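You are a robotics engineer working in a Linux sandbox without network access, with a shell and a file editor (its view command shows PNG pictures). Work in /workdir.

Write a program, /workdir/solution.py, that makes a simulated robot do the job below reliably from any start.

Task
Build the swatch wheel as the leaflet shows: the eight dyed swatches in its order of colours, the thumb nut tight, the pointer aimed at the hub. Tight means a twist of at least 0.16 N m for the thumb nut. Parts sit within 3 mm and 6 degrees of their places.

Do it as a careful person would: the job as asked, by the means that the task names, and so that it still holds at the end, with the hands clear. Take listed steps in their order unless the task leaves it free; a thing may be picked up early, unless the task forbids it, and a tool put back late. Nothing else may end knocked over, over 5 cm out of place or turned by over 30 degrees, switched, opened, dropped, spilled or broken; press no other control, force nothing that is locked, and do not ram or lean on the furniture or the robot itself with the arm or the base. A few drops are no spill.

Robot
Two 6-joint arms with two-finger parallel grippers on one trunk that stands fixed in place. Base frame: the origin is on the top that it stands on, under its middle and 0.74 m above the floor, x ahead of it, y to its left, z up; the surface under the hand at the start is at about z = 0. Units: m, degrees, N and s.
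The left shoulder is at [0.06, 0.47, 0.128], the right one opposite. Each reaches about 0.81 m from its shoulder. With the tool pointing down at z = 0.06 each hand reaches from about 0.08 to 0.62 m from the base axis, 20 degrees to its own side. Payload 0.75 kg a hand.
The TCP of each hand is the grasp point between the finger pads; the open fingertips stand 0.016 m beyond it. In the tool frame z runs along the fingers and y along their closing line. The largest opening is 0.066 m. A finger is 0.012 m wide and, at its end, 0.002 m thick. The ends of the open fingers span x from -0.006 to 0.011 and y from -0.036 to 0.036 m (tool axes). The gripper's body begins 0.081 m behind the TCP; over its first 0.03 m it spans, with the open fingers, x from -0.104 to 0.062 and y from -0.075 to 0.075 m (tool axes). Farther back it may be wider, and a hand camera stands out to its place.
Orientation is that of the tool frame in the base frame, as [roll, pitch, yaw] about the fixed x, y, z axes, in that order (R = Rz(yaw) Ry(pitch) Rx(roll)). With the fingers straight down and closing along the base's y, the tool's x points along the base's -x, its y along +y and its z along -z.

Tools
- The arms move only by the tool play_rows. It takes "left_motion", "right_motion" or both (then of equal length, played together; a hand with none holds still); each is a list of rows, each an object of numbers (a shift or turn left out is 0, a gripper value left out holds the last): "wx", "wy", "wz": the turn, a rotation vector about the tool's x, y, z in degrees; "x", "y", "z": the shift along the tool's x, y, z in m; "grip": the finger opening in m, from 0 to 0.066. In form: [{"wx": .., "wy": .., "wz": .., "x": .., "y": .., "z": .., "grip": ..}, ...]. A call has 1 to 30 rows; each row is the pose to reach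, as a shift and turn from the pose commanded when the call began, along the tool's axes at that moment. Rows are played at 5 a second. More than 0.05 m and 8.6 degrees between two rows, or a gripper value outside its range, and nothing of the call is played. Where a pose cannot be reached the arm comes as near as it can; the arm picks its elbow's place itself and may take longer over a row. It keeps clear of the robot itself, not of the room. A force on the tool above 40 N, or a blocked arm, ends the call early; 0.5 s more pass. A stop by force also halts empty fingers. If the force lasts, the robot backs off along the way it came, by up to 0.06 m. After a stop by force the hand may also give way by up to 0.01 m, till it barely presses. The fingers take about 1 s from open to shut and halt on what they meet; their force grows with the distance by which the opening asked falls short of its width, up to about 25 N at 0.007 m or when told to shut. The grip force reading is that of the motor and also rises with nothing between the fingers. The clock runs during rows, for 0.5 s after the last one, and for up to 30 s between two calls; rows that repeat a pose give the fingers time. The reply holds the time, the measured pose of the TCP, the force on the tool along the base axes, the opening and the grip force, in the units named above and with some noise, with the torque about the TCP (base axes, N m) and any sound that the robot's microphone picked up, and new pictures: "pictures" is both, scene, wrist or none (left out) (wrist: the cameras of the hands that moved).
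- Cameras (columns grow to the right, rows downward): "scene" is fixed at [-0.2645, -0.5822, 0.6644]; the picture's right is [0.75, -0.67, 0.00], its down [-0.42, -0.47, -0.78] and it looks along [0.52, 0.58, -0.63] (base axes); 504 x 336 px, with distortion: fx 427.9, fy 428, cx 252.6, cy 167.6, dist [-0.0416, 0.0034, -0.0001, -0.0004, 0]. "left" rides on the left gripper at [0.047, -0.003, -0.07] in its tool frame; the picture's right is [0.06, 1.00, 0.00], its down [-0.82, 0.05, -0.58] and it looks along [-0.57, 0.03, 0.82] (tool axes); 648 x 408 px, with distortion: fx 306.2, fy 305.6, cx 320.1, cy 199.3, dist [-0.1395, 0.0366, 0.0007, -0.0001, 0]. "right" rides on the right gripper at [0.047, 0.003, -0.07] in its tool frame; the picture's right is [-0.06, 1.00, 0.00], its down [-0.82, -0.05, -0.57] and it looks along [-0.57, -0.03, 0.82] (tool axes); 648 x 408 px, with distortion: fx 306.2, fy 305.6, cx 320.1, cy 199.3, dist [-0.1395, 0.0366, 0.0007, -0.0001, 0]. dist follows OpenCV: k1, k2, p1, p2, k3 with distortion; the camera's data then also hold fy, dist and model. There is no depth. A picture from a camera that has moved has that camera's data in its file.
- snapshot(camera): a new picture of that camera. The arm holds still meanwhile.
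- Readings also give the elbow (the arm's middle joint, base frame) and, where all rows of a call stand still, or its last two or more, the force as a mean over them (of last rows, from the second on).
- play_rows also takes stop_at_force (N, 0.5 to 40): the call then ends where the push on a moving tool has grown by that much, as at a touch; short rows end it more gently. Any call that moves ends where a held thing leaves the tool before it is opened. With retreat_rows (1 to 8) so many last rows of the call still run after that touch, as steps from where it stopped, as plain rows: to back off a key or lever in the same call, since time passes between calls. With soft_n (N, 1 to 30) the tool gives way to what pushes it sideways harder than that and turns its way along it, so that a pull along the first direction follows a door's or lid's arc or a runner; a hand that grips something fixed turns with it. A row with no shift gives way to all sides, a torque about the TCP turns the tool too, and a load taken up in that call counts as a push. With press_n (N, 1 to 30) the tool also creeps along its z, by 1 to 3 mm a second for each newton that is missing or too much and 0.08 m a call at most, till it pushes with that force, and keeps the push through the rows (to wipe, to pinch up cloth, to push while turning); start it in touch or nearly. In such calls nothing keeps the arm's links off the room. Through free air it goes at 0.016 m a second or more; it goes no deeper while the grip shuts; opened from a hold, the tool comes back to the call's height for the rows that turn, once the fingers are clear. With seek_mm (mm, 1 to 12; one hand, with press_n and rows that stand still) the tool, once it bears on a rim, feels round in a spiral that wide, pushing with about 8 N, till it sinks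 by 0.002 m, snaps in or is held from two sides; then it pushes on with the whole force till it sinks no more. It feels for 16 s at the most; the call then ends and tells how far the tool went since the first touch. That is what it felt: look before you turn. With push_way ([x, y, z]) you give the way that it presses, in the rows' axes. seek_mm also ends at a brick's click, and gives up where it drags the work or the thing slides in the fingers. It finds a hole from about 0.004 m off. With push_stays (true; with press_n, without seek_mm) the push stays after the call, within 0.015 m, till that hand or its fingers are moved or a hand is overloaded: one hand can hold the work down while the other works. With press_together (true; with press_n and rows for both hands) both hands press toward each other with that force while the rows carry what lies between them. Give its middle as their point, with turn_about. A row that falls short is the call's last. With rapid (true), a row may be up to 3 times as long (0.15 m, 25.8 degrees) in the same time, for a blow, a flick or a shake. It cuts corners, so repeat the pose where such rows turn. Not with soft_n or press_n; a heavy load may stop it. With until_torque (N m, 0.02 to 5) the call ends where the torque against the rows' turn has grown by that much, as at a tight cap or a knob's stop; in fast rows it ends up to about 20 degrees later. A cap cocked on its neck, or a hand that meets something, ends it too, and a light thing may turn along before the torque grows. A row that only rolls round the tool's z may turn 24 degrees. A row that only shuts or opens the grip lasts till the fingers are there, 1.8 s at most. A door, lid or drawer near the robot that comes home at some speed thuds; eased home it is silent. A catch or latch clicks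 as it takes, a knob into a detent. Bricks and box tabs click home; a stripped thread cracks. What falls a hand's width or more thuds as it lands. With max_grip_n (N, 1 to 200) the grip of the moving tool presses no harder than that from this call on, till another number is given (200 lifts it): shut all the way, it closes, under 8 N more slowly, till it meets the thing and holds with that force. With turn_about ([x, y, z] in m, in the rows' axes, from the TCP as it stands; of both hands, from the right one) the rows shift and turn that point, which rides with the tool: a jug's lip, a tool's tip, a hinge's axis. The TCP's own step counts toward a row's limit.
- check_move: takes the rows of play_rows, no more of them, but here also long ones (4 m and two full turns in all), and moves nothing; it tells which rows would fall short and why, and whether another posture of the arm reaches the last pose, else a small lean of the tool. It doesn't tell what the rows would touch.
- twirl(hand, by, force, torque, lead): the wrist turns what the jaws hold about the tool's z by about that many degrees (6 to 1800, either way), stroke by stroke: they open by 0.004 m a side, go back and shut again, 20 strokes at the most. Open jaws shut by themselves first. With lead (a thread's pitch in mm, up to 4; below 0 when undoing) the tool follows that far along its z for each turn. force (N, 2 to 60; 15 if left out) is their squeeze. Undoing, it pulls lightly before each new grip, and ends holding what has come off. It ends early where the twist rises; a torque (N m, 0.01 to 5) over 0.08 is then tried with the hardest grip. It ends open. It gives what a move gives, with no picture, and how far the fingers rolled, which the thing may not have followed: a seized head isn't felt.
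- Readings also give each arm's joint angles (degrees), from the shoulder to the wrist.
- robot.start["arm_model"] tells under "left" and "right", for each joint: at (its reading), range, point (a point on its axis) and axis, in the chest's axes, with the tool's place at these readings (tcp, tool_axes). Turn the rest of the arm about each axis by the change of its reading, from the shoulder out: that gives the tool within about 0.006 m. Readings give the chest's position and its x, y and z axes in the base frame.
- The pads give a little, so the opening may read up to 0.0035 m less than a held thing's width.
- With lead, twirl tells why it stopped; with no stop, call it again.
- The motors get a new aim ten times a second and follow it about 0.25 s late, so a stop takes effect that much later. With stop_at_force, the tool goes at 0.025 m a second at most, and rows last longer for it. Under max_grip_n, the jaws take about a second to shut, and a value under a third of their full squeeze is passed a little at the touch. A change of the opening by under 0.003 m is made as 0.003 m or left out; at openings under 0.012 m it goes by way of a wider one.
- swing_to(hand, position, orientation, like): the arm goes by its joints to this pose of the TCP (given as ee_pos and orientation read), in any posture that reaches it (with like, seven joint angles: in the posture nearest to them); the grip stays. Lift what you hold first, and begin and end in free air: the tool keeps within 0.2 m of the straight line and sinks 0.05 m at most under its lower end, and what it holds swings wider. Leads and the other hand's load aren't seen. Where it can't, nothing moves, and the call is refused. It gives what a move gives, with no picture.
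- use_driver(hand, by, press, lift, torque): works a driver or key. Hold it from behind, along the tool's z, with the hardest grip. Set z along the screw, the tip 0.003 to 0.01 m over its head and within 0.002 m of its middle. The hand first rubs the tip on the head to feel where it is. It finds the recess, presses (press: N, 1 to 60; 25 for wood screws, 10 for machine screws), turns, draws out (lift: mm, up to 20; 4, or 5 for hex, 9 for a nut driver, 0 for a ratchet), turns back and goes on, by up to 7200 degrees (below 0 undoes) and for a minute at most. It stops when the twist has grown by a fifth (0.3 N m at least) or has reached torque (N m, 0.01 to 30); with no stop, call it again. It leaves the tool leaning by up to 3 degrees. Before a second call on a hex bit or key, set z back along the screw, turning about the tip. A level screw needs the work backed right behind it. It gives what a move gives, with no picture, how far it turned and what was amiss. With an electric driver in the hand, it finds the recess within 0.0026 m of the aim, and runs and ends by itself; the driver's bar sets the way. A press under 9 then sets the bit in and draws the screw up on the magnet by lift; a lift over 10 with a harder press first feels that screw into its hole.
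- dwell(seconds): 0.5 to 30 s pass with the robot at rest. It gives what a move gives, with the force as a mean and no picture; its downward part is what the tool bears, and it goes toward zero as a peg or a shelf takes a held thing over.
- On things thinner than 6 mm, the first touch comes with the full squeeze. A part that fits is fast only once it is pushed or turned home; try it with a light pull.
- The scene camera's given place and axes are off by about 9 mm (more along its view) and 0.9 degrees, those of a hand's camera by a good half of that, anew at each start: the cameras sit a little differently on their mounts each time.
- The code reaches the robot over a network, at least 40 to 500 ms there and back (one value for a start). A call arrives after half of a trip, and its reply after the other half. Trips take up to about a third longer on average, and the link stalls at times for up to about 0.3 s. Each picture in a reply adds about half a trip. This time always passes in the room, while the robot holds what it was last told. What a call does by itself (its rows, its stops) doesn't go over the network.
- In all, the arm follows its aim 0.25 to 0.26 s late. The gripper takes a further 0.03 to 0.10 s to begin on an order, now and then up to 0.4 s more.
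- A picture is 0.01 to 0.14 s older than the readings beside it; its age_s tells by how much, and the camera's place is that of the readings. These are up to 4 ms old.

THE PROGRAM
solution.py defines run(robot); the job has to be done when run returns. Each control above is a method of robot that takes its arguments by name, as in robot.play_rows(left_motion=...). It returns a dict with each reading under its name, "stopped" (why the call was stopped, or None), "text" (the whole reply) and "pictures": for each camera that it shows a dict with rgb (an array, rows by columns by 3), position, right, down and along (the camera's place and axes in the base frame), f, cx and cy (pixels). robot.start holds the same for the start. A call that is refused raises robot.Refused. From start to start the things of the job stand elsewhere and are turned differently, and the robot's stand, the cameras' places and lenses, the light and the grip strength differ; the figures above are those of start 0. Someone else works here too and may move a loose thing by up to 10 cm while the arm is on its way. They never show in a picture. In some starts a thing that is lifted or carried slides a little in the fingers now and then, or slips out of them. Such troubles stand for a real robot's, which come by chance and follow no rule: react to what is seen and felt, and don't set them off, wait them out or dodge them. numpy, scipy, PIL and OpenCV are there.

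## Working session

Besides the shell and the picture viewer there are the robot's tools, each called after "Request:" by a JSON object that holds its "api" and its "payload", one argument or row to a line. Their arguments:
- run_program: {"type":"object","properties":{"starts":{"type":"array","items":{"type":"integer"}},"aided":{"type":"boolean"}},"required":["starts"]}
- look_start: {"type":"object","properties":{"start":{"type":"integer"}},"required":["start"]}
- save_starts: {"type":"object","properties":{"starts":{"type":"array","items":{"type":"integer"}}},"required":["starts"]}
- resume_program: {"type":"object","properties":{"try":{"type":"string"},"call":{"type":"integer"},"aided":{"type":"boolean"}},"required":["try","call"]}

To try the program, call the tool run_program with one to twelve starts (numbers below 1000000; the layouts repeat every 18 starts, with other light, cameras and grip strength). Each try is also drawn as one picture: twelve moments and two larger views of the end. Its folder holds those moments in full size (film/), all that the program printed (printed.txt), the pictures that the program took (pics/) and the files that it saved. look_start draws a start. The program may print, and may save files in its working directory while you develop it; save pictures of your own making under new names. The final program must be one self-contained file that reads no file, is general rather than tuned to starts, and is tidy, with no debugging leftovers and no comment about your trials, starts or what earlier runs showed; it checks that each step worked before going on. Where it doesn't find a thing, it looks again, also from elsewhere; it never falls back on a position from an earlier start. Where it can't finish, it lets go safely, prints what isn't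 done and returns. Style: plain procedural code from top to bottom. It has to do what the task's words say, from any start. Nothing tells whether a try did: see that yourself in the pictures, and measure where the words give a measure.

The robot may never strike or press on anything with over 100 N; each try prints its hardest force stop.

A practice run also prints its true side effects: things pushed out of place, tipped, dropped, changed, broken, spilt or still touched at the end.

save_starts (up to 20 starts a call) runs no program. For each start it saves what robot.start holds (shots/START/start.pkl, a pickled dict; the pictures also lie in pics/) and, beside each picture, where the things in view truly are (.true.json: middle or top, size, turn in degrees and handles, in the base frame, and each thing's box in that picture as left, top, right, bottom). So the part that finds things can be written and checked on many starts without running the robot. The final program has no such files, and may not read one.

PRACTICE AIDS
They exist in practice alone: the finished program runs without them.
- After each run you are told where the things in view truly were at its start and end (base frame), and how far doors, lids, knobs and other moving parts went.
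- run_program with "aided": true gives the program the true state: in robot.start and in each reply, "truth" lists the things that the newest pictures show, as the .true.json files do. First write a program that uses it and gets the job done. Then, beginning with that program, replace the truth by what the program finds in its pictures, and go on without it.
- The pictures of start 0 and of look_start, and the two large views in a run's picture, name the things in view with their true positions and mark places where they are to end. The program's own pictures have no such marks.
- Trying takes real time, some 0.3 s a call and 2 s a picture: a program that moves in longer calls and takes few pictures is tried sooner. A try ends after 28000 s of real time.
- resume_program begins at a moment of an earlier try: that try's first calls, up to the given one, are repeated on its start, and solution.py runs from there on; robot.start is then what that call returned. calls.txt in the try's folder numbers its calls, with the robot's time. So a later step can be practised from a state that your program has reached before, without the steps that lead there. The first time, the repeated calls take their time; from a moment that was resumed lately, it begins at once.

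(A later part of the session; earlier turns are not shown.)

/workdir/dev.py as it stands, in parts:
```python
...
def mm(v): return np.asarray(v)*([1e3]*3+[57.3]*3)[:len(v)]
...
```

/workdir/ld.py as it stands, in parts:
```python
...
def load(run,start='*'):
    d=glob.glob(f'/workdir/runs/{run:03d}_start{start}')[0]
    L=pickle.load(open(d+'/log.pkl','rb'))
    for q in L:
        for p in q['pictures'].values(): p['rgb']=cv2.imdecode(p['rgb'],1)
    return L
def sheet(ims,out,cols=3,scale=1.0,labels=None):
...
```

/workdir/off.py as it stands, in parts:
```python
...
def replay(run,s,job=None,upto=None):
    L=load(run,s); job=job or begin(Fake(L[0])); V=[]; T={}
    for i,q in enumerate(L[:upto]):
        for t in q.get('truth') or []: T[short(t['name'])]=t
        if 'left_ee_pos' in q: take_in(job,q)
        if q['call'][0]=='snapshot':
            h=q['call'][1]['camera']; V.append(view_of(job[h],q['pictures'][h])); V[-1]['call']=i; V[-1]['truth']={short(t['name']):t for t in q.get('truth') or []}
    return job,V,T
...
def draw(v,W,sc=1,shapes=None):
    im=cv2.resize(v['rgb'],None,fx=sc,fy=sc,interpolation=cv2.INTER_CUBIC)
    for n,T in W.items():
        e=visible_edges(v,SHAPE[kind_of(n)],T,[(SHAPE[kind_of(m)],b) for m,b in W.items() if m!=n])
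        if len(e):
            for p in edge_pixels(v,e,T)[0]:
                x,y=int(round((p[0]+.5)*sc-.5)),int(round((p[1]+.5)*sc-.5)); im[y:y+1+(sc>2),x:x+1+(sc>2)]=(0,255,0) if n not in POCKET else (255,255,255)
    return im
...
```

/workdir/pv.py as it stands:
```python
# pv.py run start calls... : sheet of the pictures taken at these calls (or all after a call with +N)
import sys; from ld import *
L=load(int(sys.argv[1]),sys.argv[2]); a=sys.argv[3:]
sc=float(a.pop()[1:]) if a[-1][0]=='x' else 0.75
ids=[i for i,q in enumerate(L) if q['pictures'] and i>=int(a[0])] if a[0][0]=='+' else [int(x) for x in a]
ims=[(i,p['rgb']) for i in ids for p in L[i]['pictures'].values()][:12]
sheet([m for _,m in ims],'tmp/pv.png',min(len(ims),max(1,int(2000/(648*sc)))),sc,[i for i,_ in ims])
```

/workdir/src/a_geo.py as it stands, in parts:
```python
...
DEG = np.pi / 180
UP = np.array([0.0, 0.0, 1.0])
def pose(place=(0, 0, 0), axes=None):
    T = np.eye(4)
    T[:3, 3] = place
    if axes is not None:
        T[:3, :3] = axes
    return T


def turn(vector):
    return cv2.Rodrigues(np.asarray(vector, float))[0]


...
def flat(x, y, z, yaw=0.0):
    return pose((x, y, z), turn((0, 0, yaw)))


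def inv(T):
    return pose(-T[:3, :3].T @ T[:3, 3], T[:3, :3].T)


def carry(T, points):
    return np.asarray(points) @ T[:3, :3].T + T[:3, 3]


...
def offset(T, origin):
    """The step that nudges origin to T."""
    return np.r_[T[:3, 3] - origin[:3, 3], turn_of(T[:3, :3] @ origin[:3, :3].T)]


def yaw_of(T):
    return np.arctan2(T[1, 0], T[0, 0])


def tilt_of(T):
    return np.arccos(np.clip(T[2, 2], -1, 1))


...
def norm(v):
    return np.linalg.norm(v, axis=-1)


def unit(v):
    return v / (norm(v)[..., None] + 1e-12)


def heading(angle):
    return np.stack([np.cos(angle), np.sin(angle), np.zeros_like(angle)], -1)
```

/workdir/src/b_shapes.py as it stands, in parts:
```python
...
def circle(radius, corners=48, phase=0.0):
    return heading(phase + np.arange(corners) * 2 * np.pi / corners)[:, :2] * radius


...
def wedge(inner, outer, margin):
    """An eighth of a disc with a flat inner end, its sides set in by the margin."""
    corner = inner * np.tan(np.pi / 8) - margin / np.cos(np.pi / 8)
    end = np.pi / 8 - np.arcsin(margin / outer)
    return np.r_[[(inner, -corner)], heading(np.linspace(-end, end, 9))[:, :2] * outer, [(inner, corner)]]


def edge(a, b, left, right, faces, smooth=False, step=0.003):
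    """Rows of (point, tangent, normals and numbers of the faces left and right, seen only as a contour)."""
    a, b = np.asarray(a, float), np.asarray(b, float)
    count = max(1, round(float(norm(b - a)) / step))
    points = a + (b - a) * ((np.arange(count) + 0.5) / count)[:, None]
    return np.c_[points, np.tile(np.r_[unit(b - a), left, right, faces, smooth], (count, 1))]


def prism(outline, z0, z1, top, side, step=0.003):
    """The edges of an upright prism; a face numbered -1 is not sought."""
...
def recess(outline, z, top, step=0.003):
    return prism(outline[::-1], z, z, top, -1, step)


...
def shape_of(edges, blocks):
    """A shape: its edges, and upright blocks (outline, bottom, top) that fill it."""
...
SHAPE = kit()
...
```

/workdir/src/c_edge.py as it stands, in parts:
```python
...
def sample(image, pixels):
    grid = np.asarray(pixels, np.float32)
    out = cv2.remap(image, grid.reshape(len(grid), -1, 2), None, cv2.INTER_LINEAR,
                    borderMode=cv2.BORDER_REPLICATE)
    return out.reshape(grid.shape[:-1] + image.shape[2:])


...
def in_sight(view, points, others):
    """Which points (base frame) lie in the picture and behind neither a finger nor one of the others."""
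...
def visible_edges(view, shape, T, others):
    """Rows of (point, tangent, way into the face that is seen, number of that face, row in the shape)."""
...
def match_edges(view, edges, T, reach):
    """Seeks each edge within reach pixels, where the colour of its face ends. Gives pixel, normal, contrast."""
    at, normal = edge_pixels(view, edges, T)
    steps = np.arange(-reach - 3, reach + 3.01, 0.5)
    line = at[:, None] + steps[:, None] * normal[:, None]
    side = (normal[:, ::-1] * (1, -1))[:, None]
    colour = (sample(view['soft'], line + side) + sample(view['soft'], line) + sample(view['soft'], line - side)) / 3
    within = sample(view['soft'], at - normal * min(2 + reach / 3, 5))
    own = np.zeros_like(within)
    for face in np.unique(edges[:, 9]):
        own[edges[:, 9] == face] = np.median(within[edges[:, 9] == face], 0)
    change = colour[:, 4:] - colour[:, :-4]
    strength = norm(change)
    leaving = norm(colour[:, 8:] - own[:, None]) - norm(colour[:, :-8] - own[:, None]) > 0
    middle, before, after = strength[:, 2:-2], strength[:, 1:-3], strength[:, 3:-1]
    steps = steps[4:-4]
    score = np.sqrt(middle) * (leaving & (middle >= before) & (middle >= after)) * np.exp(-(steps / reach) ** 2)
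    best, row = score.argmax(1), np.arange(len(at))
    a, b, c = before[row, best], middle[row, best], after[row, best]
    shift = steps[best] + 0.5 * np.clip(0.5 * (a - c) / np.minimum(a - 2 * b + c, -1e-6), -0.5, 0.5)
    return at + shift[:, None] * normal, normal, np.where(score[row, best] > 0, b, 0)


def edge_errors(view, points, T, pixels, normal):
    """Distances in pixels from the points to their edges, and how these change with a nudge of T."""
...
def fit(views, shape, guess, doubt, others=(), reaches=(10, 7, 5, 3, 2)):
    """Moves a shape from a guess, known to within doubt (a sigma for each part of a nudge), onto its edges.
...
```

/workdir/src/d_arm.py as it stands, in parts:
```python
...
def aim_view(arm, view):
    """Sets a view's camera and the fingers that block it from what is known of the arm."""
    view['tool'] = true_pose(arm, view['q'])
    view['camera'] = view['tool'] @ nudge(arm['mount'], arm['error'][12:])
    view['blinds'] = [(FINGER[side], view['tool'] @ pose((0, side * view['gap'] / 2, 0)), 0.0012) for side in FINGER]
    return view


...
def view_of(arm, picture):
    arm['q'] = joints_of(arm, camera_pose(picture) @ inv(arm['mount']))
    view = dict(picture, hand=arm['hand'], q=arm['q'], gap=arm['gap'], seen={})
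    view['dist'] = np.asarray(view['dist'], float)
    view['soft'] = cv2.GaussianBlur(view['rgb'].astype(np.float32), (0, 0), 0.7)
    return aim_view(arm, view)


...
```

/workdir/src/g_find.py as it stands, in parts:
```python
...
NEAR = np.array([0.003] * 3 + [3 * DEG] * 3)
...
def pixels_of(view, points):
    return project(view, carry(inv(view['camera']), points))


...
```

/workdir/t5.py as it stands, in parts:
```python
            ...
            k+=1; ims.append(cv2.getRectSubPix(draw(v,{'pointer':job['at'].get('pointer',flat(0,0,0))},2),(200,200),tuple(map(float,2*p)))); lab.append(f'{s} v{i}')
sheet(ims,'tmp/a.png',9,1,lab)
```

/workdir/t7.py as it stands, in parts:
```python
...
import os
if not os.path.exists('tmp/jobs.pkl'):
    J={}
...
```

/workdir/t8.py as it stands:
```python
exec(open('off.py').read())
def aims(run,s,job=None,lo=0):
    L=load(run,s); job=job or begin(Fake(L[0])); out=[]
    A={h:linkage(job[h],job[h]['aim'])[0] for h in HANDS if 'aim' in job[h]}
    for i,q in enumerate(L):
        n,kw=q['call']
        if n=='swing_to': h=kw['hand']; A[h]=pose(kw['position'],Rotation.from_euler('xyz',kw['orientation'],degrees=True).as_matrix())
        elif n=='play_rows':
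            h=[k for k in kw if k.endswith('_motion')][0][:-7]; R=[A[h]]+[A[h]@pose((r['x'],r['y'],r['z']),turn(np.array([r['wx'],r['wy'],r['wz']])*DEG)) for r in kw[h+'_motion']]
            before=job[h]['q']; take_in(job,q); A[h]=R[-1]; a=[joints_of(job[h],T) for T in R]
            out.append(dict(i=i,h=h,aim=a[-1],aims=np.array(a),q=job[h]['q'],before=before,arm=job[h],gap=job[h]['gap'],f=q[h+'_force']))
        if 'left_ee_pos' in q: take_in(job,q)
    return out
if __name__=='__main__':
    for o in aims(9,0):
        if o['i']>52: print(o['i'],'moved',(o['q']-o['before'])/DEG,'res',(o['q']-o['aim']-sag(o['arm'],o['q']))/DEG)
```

```bash
cd /workdir
cat > t9.py <<'E'
exec(open('off.py').read())
job=pickle.load(open('runs/009_start0/ck_wheel.pkl','rb')); L=load(9,0); arm=job['left']; ims=[]
for i,g in((135,135),(103,103)):
    arm['gap']=L[i-1]['left_finger_gap']; v=view_of(arm,L[i]['pictures']['left'])
    T=job['at']['wheel'] if i==135 else v['tool']@inv(v0['tool'])@pose((0,0,0.0695))@job['at']['wheel']
    v0=v
    f=fit([v],SHAPE['wheel'],T,NEAR,[],(16,12,8,5,3,2)); print(f['share'],f['count'])
    e=visible_edges(v,SHAPE['wheel'],f['pose'],[]); px,n,c=match_edges(v,e,f['pose'],3); err,_=edge_errors(v,e[:,:3],f['pose'],px,n)
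    r=norm(e[:,:2])*1e3; key=np.c_[np.where((r>38)&(r<89.5),60,np.round(r/2)*2),np.round(e[:,2]*1e3)]
    for k in np.unique(key,axis=0):
        m=(key==k).all(1); print(k,m.sum(),'err',np.percentile(err[m],[20,50,80]),'contrast',np.median(c[m]).round())
    ims.append(draw(v,{'wheel':f['pose']},3)[:900,200:1750])
sheet(ims,'tmp/a.png',1)
E
python3 t9.py
```

```text
0.6913916 416
[ 6. 25.] 24 err [1.49 2.25 2.65] contrast 77.0
[16. 25.] 48 err [-1.22 -0.35  3.55] contrast 19.0
[32. 12.] 40 err [-0.19  0.1   0.47] contrast 116.0
[34. 12.] 8 err [-0.96 -0.01  0.85] contrast 25.0
[36. 12.] 32 err [-0.22  0.3   0.94] contrast 45.0
[60. 12.] 120 err [-0.21  0.9   1.2 ] contrast 57.0
[90. 12.] 58 err [-0.63 -0.29 -0.09] contrast 115.0
[98. 12.] 86 err [-0.6   0.25  4.25] contrast 67.0
0.580867 311
[ 6. 25.] 24 err [-0.29 -0.04  0.13] contrast 54.0
[16. 14.] 1 err [-0.72 -0.72 -0.72] contrast 69.0
[16. 17.] 2 err [-0.12  0.85  1.83] contrast 55.0
[16. 20.] 2 err [-0.16  0.44  1.04] contrast 63.0
[16. 23.] 2 err [0.95 1.09 1.23] contrast 61.0
[16. 25.] 48 err [-1.69 -0.47  0.92] contrast 54.0
[32. 12.] 26 err [0.2  0.57 1.02] contrast 70.0
[34. 12.] 4 err [-0.87 -0.14  0.43] contrast 32.0
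[36. 12.] 23 err [-0.8  -0.16  1.18] contrast 24.0
[60. 12.] 97 err [-0.54  0.4   2.5 ] contrast 48.0
[90. 12.] 38 err [-0.18 -0.05  0.15] contrast 97.0
[98. 12.] 44 err [-0.11  2.52  2.71] contrast 107.0
```

View /workdir/tmp/a.png

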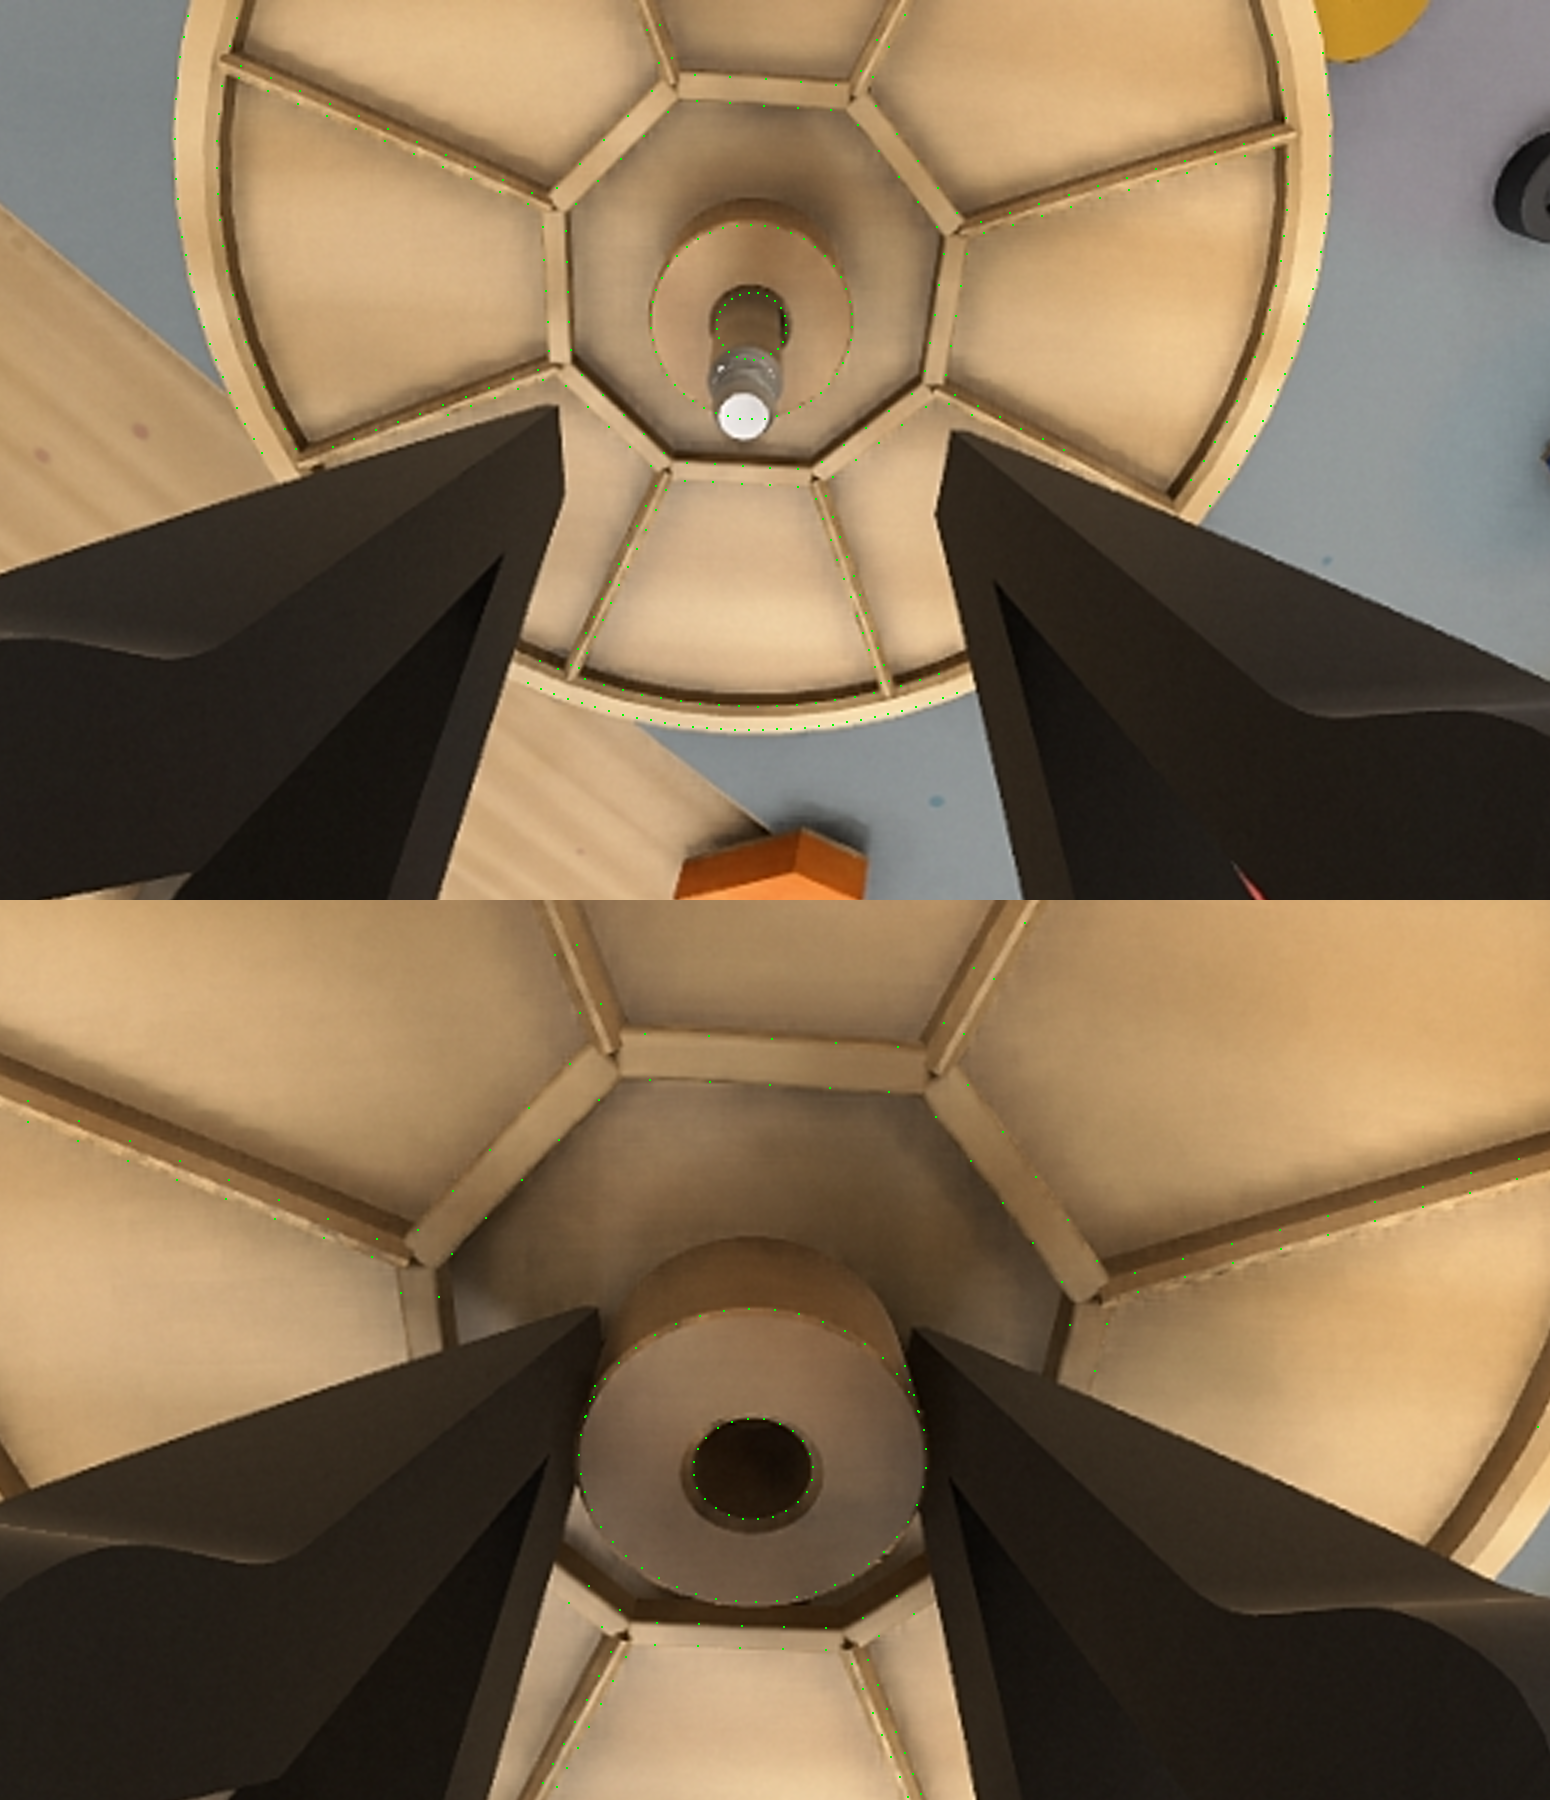

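```bash
cd /workdir && cat > t10.py <<'E'
exec(open('off.py').read())
job=pickle.load(open('runs/009_start0/ck_wheel.pkl','rb')); j0=pickle.load(open('runs/009_start0/ck_survey.pkl','rb')); L=load(9,0); arm=job['left']; S=[]
for i in range(1,136):
    if L[i]['call'][0]!='snapshot' or L[i]['call'][1]['camera']!='left': continue
    arm['gap']=[q for q in L[:i] if 'left_finger_gap' in q][-1]['left_finger_gap']; v=view_of(arm,L[i]['pictures']['left'])
    if i<=96: T=j0['at']['wheel']
    elif i==135: T=job['at']['wheel']
    else: T=v['tool']@inv(v96['tool'])@pose((0,0,.04))@j0['at']['wheel']
    if i==96: v96=v
    f=fit([v],SHAPE['wheel'],T,NEAR,[],(16,12,8,5,3,2))
    if f['count']>250 and norm(T[:3,3]-v['camera'][:3,3])<.4: S.append((i,v,f['pose'])); print(i,f['share'],f['count'],mm(offset(f['pose'],T)))
def mk(p):
    p={k:x*1e-3 for k,x in p.items()}
    pk=[wedge(p['oo'],p['ri'],p['rw']) @ turn((0, 0, k * np.pi / 4))[:2, :2] for k in range(8)]
    e=[recess(q,p['zt'],0,0.005) for q in pk]
    for r in e:
        m=np.abs((unit(r[:,:2])*r[:,3:5]).sum(1))>.9; r[m,2]=p['zr']
    return shape_of([prism(circle(p['R'], 96), 0, p['zR'], 0, 1), prism(circle(p['hub']), 0.0068, p['zh'], 2, 3),recess(circle(p['b'], 24), p['zh'], 2), recess(circle(p['oi'], 8, np.pi / 8), p['zt'], 0, 0.005),*e],[(circle(0.098), 0, p['zR']), (circle(p['hub'], 16), 0, p['zh'])])
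def score(p):
    sh=mk(p); o=[]
    for i,v,T in S:
        f=fit([v],sh,T,NEAR,[],(3,2)); e=visible_edges(v,sh,f['pose'],[]); px,n,c=match_edges(v,e,f['pose'],2); err,_=edge_errors(v,e[:,:3],f['pose'],px,n); o.append(np.mean((c>8)/(1+(err/.6)**2)))
    return np.mean(o)
p=dict(R=98,zR=9.5,oo=34.9,ri=90.9,rw=1.,zt=11.8,zr=11.8,hub=15.8,zh=25,b=6.3,oi=33.7); best=score(p); print(best)
for st in(.6,.3,.15):
    for k in p:
        if k=='zt': continue
        for d in(st,-st):
            while True:
                q=dict(p); q[k]+=d; s=score(q)
                if s<=best: break
                p,best=q,s
    print(best,{k:round(x,2) for k,x in p.items()},flush=True)
for i,v,T in S:
    f=fit([v],mk(p),T,NEAR,[]); print(i,f['share'],mm(offset(f['pose'],T)),f['pose'][2,3])
E
python3 t10.py
```

```text
19 0.7327186 706 [-0.06 -0.19  0.04  0.36 -0.18  0.07]
21 0.8236471 363 [-0.02  0.08 -0.52  0.35  0.28  0.13]
96 0.6904328 392 [-0.9   0.38 -0.67  0.66 -0.39 -0.15]
101 0.54706204 311 [-0.37 -2.29 -2.23 -0.65 -0.09 -0.94]
103 0.5888562 311 [-1.92  1.21 -2.19  0.32  0.59 -0.02]
132 0.4033542 309 [-1.39  1.36 -2.4   0.06  0.28 -0.59]
135 0.6913916 416 [-0.   -0.01 -0.01  0.02  0.02 -0.02]
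0.45429202957655207
0.5033270119696787 {'R': 99.2, 'zR': 9.5, 'oo': 34.9, 'ri': 90.9, 'rw': 1.6, 'zt': 11.8, 'zr': 11.8, 'hub': 15.8, 'zh': 25.6, 'b': 5.7, 'oi': 33.7}
0.5135732236825478 {'R': 98.9, 'zR': 9.8, 'oo': 34.9, 'ri': 90.6, 'rw': 1.6, 'zt': 11.8, 'zr': 11.8, 'hub': 15.8, 'zh': 25.6, 'b': 5.7, 'oi': 33.7}
0.519468903558929 {'R': 98.6, 'zR': 9.8, 'oo': 34.75, 'ri': 90.6, 'rw': 1.6, 'zt': 11.8, 'zr': 11.95, 'hub': 15.8, 'zh': 25.6, 'b': 5.25, 'oi': 33.7}
19 0.70006454 [ 1.15  0.19 -0.93  0.29 -0.57  0.09] 0.008289266991654035
21 0.7509922 [ 0.08  0.06  0.47  0.09  0.2  -0.01] 0.009132278476154576
96 0.56104755 [-0.21  0.19  0.42  0.16  0.52  0.25] 0.008933267085400754
101 0.64609164 [-0.09  0.1   0.26 -0.04  0.01  0.36] 0.04653801699643391
103 0.70641315 [ 0.13  0.14  0.23 -0.06  0.08 -0.58] 0.11330917209874758
132 0.58831125 [-0.62 -0.21 -0.07  0.03  0.68 -0.17] 0.04304241362326609
135 0.58141524 [ 0.21  0.28  0.26 -0.21  0.14 -0.01] 0.044599520314172324
```

```bash
cd /workdir && python3 - <<'E'
from ld import *
L=load(9,0)
a=L[103]['pictures']['left']['rgb']; b=L[96]['pictures']['left']['rgb']; c=L[132]['pictures']['left']['rgb']
sheet([a[10:110,0:130],a[30:130,518:648],a[250:350,240:370],b[20:120,80:210],b[200:300,250:380],c[130:230,520:648]],'tmp/a.png',3,5)
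E
```

```text
(no output)
```

View /workdir/tmp/a.png

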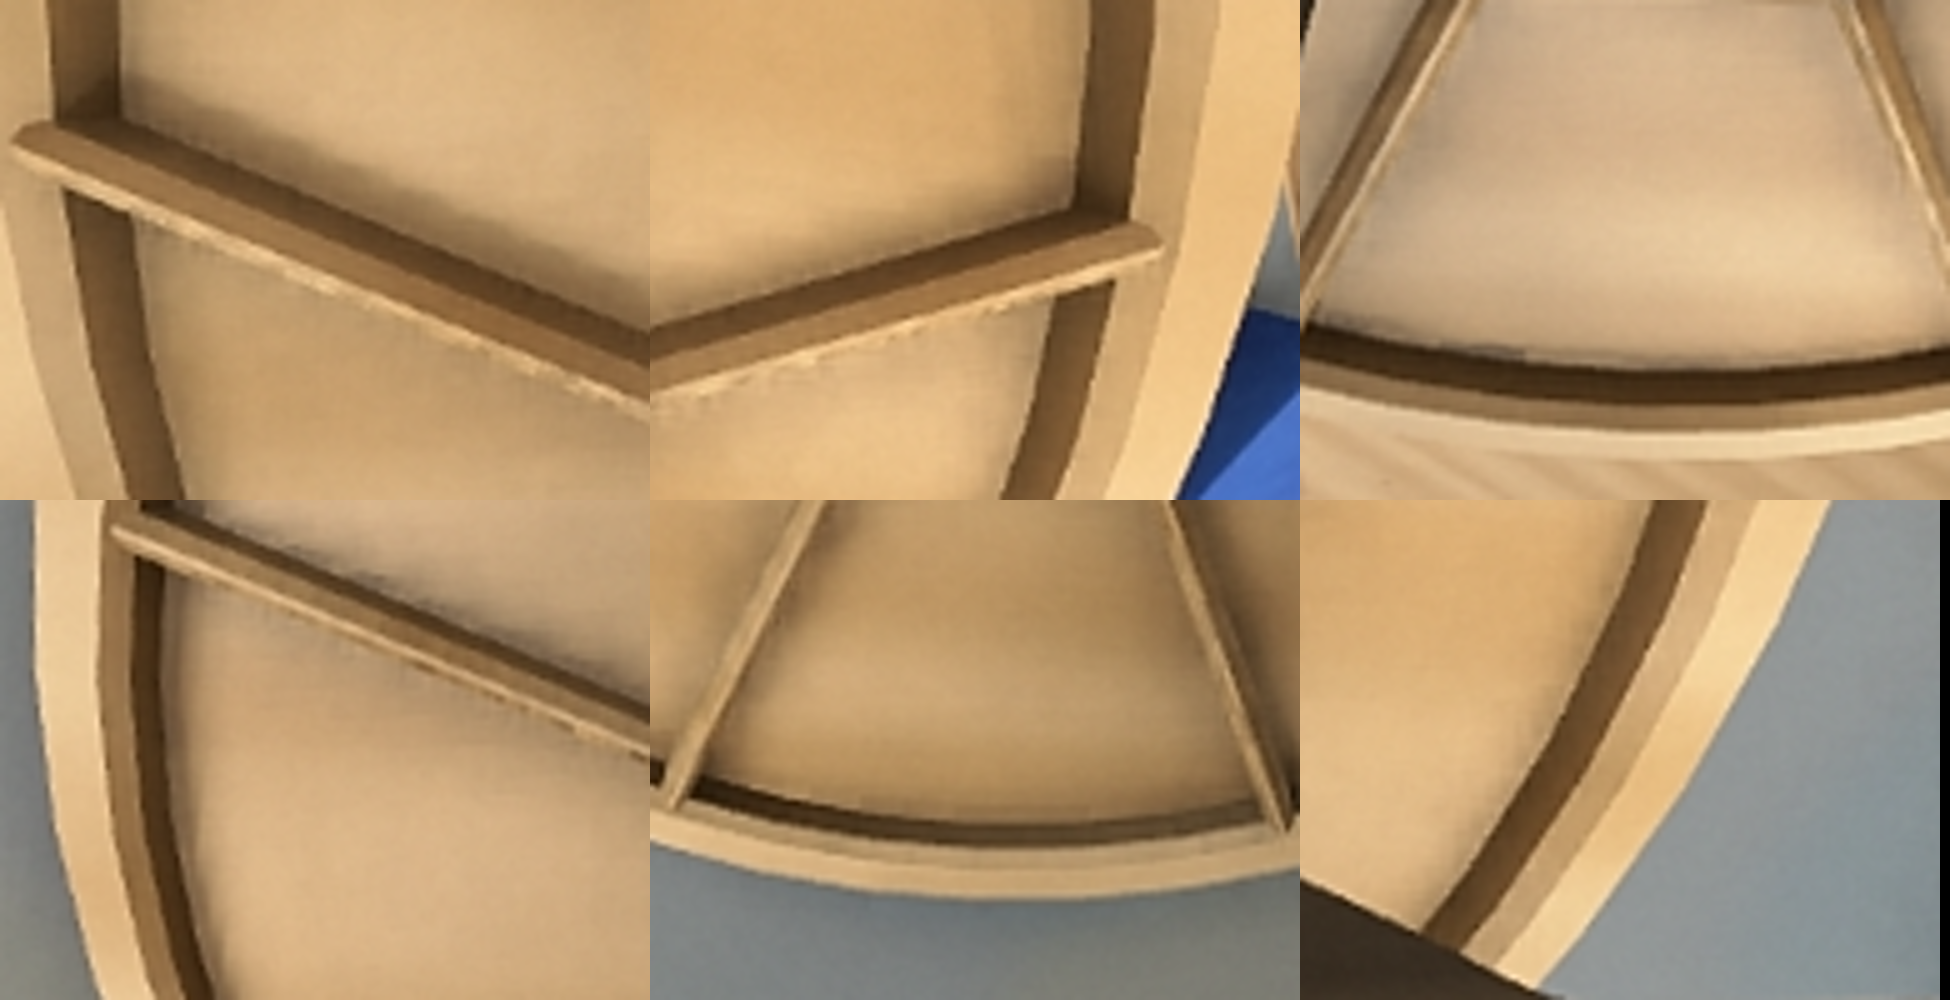

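```bash
cd /workdir && python3 - <<'E'
s=open('t10.py').read()
a=s.index('def mk(p)'); b=s.index('def score')
s=s[:a]+'''def mk(p):
    p={k:x*1e-3 for k,x in p.items()}; e=[]
    for k in range(8):
        r=recess(wedge(p['oo'],p['ri'],p['rw']) @ turn((0, 0, k * np.pi / 4))[:2, :2],p['zt'],4,0.005)
        m=np.abs((unit(r[:,:2])*r[:,3:5]).sum(1))>.9; r[m,2]=p['zs']; r[~m&(norm(r[:,:2])<.05),2]=p['zo2']; e.append(r)
        h=heading((k+.5)*np.pi/4); e.append(edge(h*.04+p['zr']*UP,h*.089+p['zr']*UP,UP,UP,(5+10*k,5+10*k),step=.005))
    return shape_of([prism(circle(p['R'], 96), 0, p['zR'], 0, 1),recess(circle(p['r1'],48),p['zR'],0,.01), prism(circle(p['hub']), 0.0068, p['zh'], 2, 3),recess(circle(p['b'], 24), p['zh'], 2), recess(circle(p['oi'], 8, np.pi / 8), p['zo'], 4, 0.005),*e],[(circle(0.098), 0, .007), (circle(p['hub'], 16), 0, p['zh'])])
'''+s[b:]
s=s.replace("p=dict(R=98,zR=9.5,oo=34.9,ri=90.9,rw=1.,zt=11.8,zr=11.8,hub=15.8,zh=25,b=6.3,oi=33.7)","p=dict(R=97,zR=14,r1=93.5,oo=34.9,zo2=11.8,ri=90.9,rw=1.3,zt=11.8,zs=11.8,zr=14,hub=15.8,zh=25,b=6.3,oi=33.2,zo=13.5)").replace("k=='zt'","k=='zh'").replace("for st in(.6,.3,.15)","for st in(.8,.4,.4,.2)")
open('t10.py','w').write(s+"\nsheet([draw(v,{'wheel':fit([v],SHAPE.update(wheel=mk(p)) or SHAPE['wheel'],T,NEAR,[])['pose']},3)[:800,100:1850] for i,v,T in S if i in(96,103)],'tmp/a.png',1)\n")
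E
python3 t10.py | tail -12
```

```text
0.48896919159197566
0.5413844372134419 {'R': 97, 'zR': 14, 'r1': 91.9, 'oo': 34.9, 'zo2': 12.6, 'ri': 90.9, 'rw': 1.3, 'zt': 11.8, 'zs': 11.8, 'zr': 12.4, 'hub': 15.8, 'zh': 25, 'b': 5.5, 'oi': 33.2, 'zo': 12.7}
0.5834317706938534 {'R': 97, 'zR': 14, 'r1': 92.3, 'oo': 34.9, 'zo2': 12.2, 'ri': 90.9, 'rw': 1.7, 'zt': 11.8, 'zs': 12.2, 'zr': 12.4, 'hub': 15.8, 'zh': 25, 'b': 5.5, 'oi': 33.6, 'zo': 12.3}
0.5851351427265774 {'R': 97, 'zR': 14, 'r1': 91.9, 'oo': 34.9, 'zo2': 12.2, 'ri': 90.9, 'rw': 1.7, 'zt': 11.8, 'zs': 12.2, 'zr': 12.4, 'hub': 15.8, 'zh': 25, 'b': 5.5, 'oi': 33.6, 'zo': 12.3}
0.591633645589453 {'R': 97, 'zR': 14.2, 'r1': 91.9, 'oo': 34.9, 'zo2': 12.2, 'ri': 90.9, 'rw': 1.7, 'zt': 11.8, 'zs': 12.0, 'zr': 12.4, 'hub': 15.8, 'zh': 25, 'b': 5.5, 'oi': 33.8, 'zo': 12.1}
19 0.42817432 [ 0.94  2.4  -6.32  2.31  4.15  1.47] 0.002904713174035943
21 0.7280656 [ 0.27  0.09  0.54 -0.1  -0.04 -0.31] 0.009202500754045289
96 0.7550848 [ 0.17  0.07 -0.39 -0.46  0.5   0.14] 0.00811943488546292
101 0.64657325 [ 0.13  0.08 -0.04 -0.05  0.13  0.35] 0.046241768680115765
103 0.78808546 [-0.01  0.02 -0.06  0.02  0.   -0.58] 0.11301221564243809
132 0.6805417 [-0.44 -0.22  0.3  -0.12 -0.07 -0.01] 0.043414510267904584
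135 0.7366985 [ 0.12  0.21 -0.32 -0.49  0.09  0.04] 0.04401782787732805
```

View /workdir/tmp/a.png

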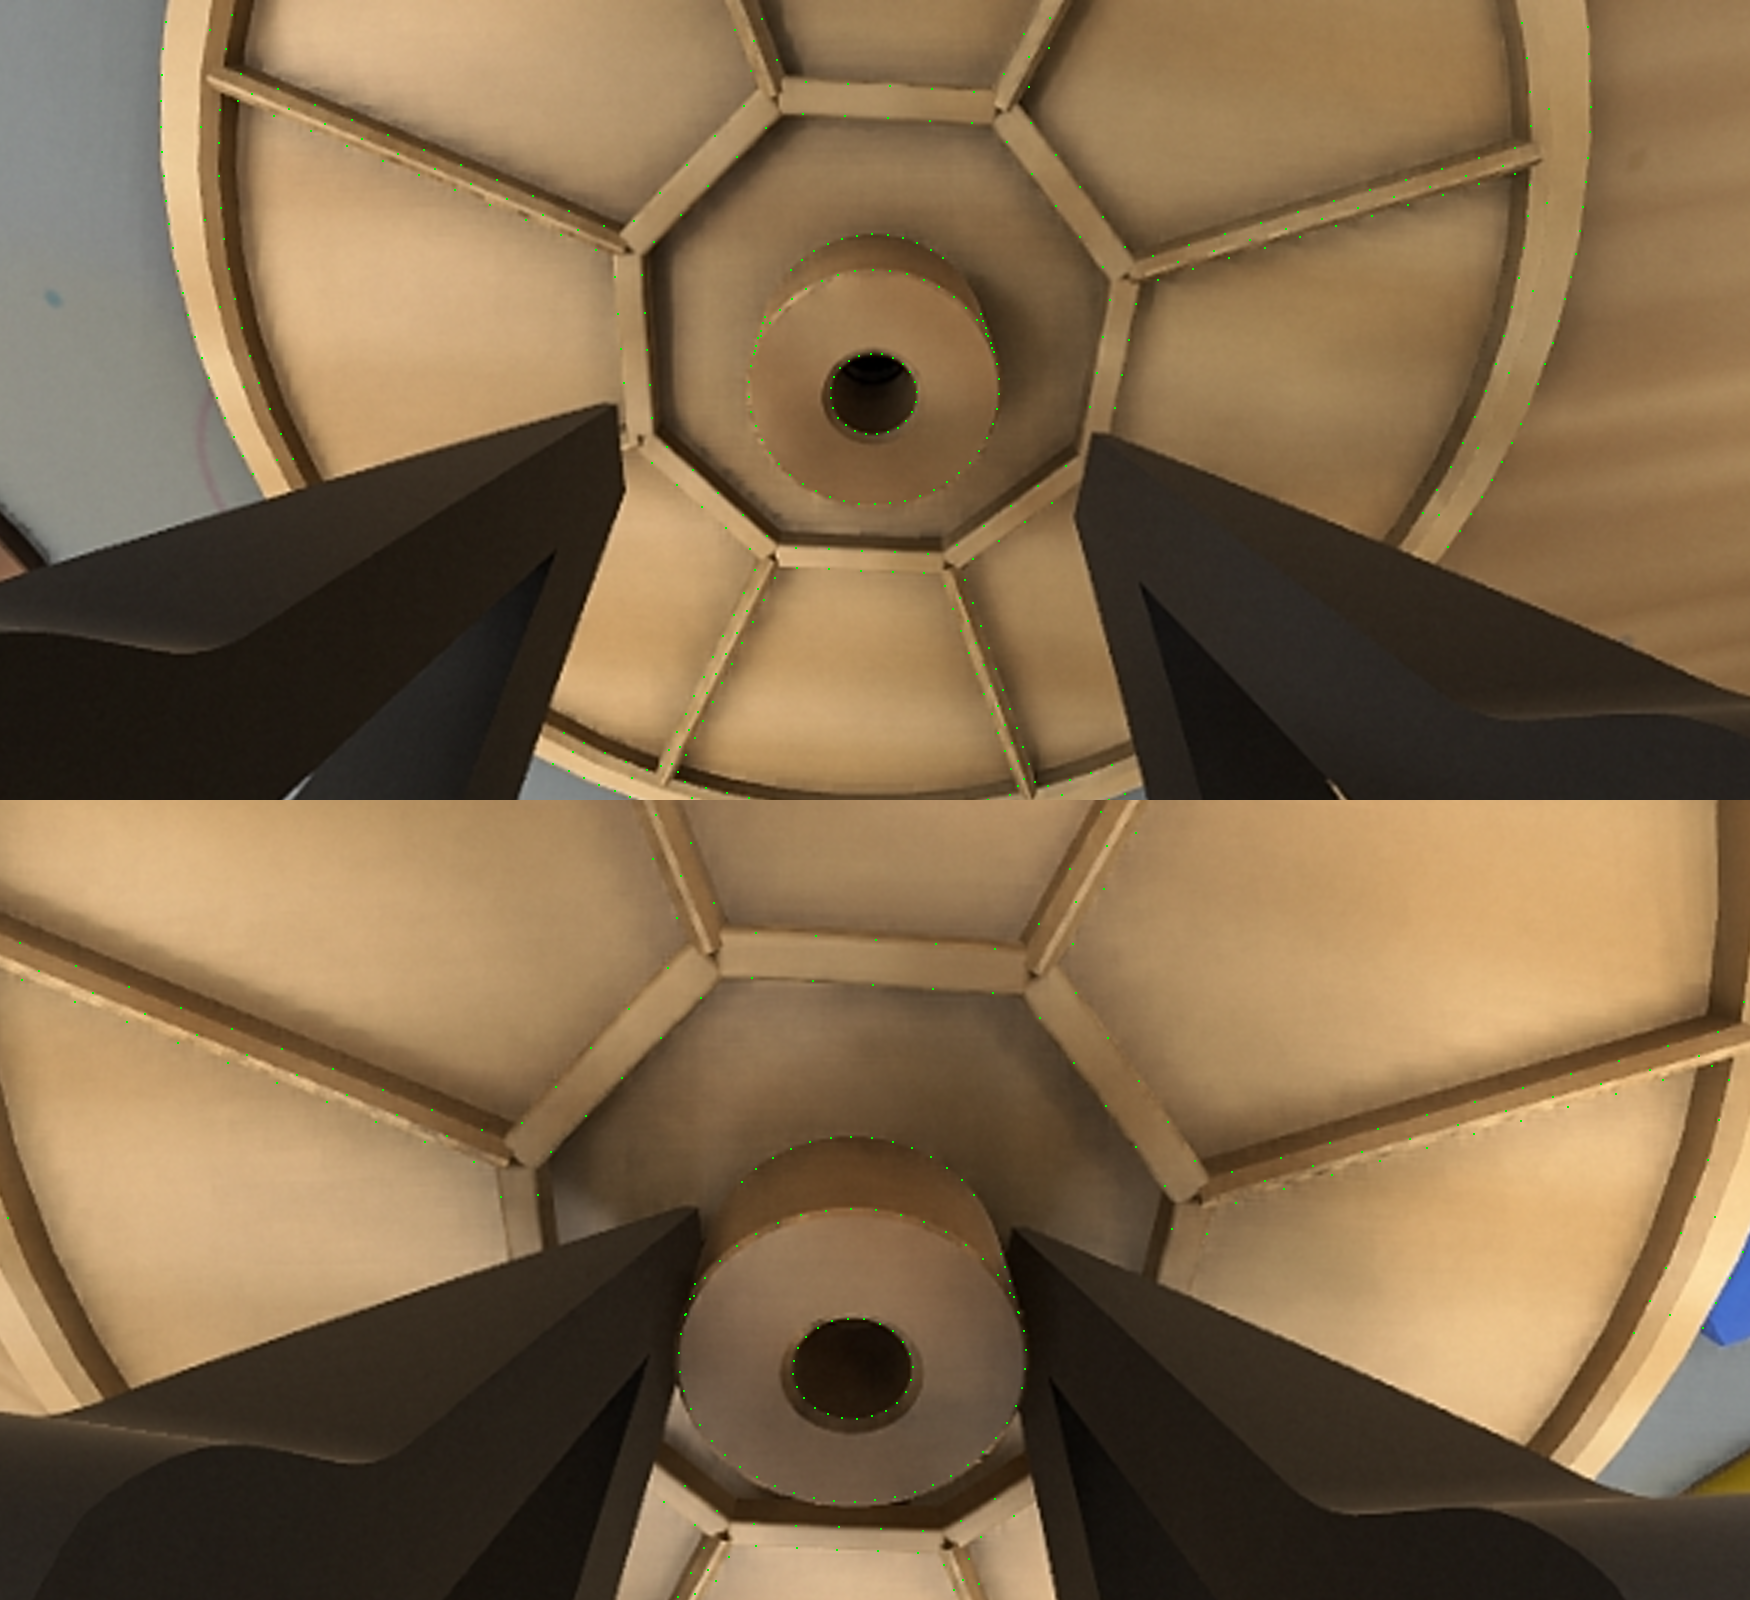

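```bash
cd /workdir && ls tmp/jobs.pkl && cat > t11.py <<'E'
src=open('t10.py').read(); exec(src[:src.index('def mk(p)')].replace("; print(i,f['share'],f['count'],mm(offset(f['pose'],T)))",""))
J=pickle.load(open('tmp/jobs.pkl','rb')); S2=[]
for run,s in SURV:
    jb,V,T=replay(run,s)
    for v in V:
        if v['hand']=='left' and v['gap']>.06:
            aim_view(J[s]['left'],v); W=J[s]['at']['wheel']
            if norm(W[:3,3]-v['camera'][:3,3])<.4 and len(visible_edges(v,SHAPE['wheel'],W,[]))>250: S2.append((s,v,W))
def mk(rw,ridge,oo=34.9,zt=12,chamfer=0,R=97,zR=14):
    e=[recess(wedge(oo*1e-3,.0909,rw*1e-3) @ turn((0, 0, k * np.pi / 4))[:2, :2],zt*1e-3,0,0.005) for k in range(8)]
    if ridge: e+=[edge(h*.04+.014*UP,h*.089+.014*UP,UP,UP,(5+10*k,5+10*k),step=.008) for k,h in enumerate(heading((np.arange(8)+.5)*np.pi/4))]
    if chamfer: e.append(recess(circle(.093,48),.014,0,.01))
    return shape_of([prism(circle(R*1e-3, 96), 0, zR*1e-3, 0, 1), prism(circle(.0158), 0.0068, .025, 2, 3),recess(circle(.0055, 24), .025, 2), recess(circle(.0337, 8, np.pi / 8), zt*1e-3, 0, 0.005),*e],[(circle(0.097), 0, .012), (circle(.0158, 16), 0, .025)])
for nm,sh in [('old',SHAPE['wheel']),('1.0',mk(1,0)),('1.5',mk(1.5,0)),('1.8',mk(1.8,0)),('1.5r',mk(1.5,1)),('1.5c',mk(1.5,0,chamfer=1)),('1.5 z12.3',mk(1.5,0,zt=12.3))]:
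    F=[fit([v],sh,T,NEAR,[]) for s,v,T in S2]; E=np.array([[f['share'],f['pose'][2,3]*1e3-9,tilt_of(f['pose'])/DEG] for f in F])
    F2=[fit([v],sh,T,NEAR,[]) for s,v,T in S]
    print(nm,len(F),'share',np.percentile(E[:,0],[0,50]),'z',np.percentile(E[:,1],[0,20,50,80,100]),'tilt',np.percentile(E[:,2],[50,100]),'close',np.array([f['share'] for f in F2[2:]]),np.array([F2[2]['pose'][2,3]*1e3-9,F2[-1]['pose'][2,3]*1e3-45,tilt_of(F2[2]['pose'])/DEG,tilt_of(F2[-1]['pose'])/DEG]))
E
python3 t11.py
```

```text
tmp/jobs.pkl
old 24 share [0.52 0.75] z [-7.54 -0.64  0.27  0.55  0.98] tilt [0.34 3.64] close [0.68 0.55 0.58 0.44 0.7 ] [-0.49 -0.65  0.82  0.46]
1.0 24 share [0.57 0.8 ] z [-7.48  1.33  1.92  2.65  2.97] tilt [0.42 4.24] close [0.73 0.55 0.64 0.48 0.68] [-0.99 -0.92  0.39  0.38]
1.5 24 share [0.54 0.78] z [-7.45  1.04  1.91  2.5   3.05] tilt [0.48 6.6 ] close [0.7  0.59 0.67 0.57 0.6 ] [-0.97 -1.09  0.34  0.14]
1.8 24 share [0.51 0.72] z [-7.49  1.02  1.93  2.48  3.02] tilt [0.46 6.4 ] close [0.7  0.56 0.67 0.54 0.59] [-0.95 -1.01  0.3   0.25]
1.5r 24 share [0.55 0.75] z [-7.5   0.98  1.78  2.36  2.88] tilt [0.4  6.47] close [0.7  0.61 0.67 0.55 0.58] [-0.97 -1.11  0.32  0.08]
1.5c 24 share [0.56 0.73] z [-7.46  1.16  1.83  2.56  2.88] tilt [0.47 4.19] close [0.67 0.57 0.65 0.56 0.61] [-0.97 -1.07  0.34  0.14]
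1.5 z12.3 24 share [0.53 0.78] z [-7.48  0.96  1.76  2.41  2.97] tilt [0.5  6.37] close [0.7  0.56 0.64 0.58 0.59] [-1.15 -1.31  0.46  0.21]
```

```bash
cd /workdir && cat > t12.py <<'E'
src=open('t11.py').read(); exec(src[:src.index("for nm,sh")])
LV=np.array([.004,.004,.00005,.05*DEG,.05*DEG,8*DEG]); sh=SHAPE['wheel']; W=[]
for s,v,T in S2: W.append((v,fit([v],sh,flat(*T[:2,3],.009,yaw_of(T)),LV,[])['pose']))
for i,v,T in S:
    if i in(96,135): W+=[(v,fit([v],sh,flat(*T[:2,3],.009 if i==96 else .045,yaw_of(T)),LV,[])['pose'])]*3
    if i in(101,103,132): W+=[(v,T)]*2
# edge strength map in the (r,z) plane, summed over views
rs=np.arange(88,101,.2)*1e-3; zs=np.arange(4,18,.2)*1e-3
def emap(pts_of):
    M=np.zeros((len(zs),len(rs)))
    for v,T in W:
        g=norm(np.dstack([cv2.Sobel(v['soft'],-1,1,0),cv2.Sobel(v['soft'],-1,0,1)])); g=np.sqrt(g)
        P=carry(T,pts_of); ok=in_sight(v,P[len(zs)//2,len(rs)//2],[])&in_sight(v,P[0,-1],[])&in_sight(v,P[-1,-1],[])
        if ok.sum(): M+=sample(g,pixels_of(v,P[:,:,ok]).reshape(len(zs),-1,2)).reshape(len(zs),len(rs),-1).sum(2)*(.15/norm(v['camera'][:3,3]-T[:3,3]))**2
    return cv2.resize(np.dstack([(255*((M-M.min())/np.ptp(M))**2)[::-1].astype('u1')]*3),None,fx=10,fy=10,interpolation=cv2.INTER_NEAREST)
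def grid(im,r0):
    for k in range(14): im[:,k*50]//=2; im[k*50 if k<14 else 0]//=2; cv2.putText(im,str(r0+k),(k*50+2,690),0,.4,(255,255,0)) if k<13 else 0; cv2.putText(im,str(18-k),(2,k*50+12),0,.4,(255,255,0))
    return im
a=(np.arange(8)[:,None]*45+np.array([-15,-7,0,7,15])).ravel()*DEG
R,Z=np.meshgrid(rs,zs)
A=emap(R[...,None,None]*heading(a)+Z[...,None,None]*UP)
k=np.repeat(np.arange(8)*np.pi/4,3); t=np.tile([-.007,0,.007],8)
B=emap((R[...,None,None]-.061)*heading(k)+t[:,None]*heading(k+np.pi/2)+Z[...,None,None]*UP)
t=np.tile([.048,.062,.078],8)
C=emap((R[...,None,None]-.094)*heading(k+np.pi/8+np.pi/2)+t[:,None]*heading(k+np.pi/8)+Z[...,None,None]*UP)
sheet([grid(A[:,:650].copy(),88)[:700] if A.shape[1]>650 else A,B,C] if 0 else [grid(np.pad(x,((0,5),(0,5),(0,0))),r) for x,r in((A,88),(B,27),(C,-6))],'tmp/a.png',3)
E
python3 t12.py
```

```text
(no output)
```

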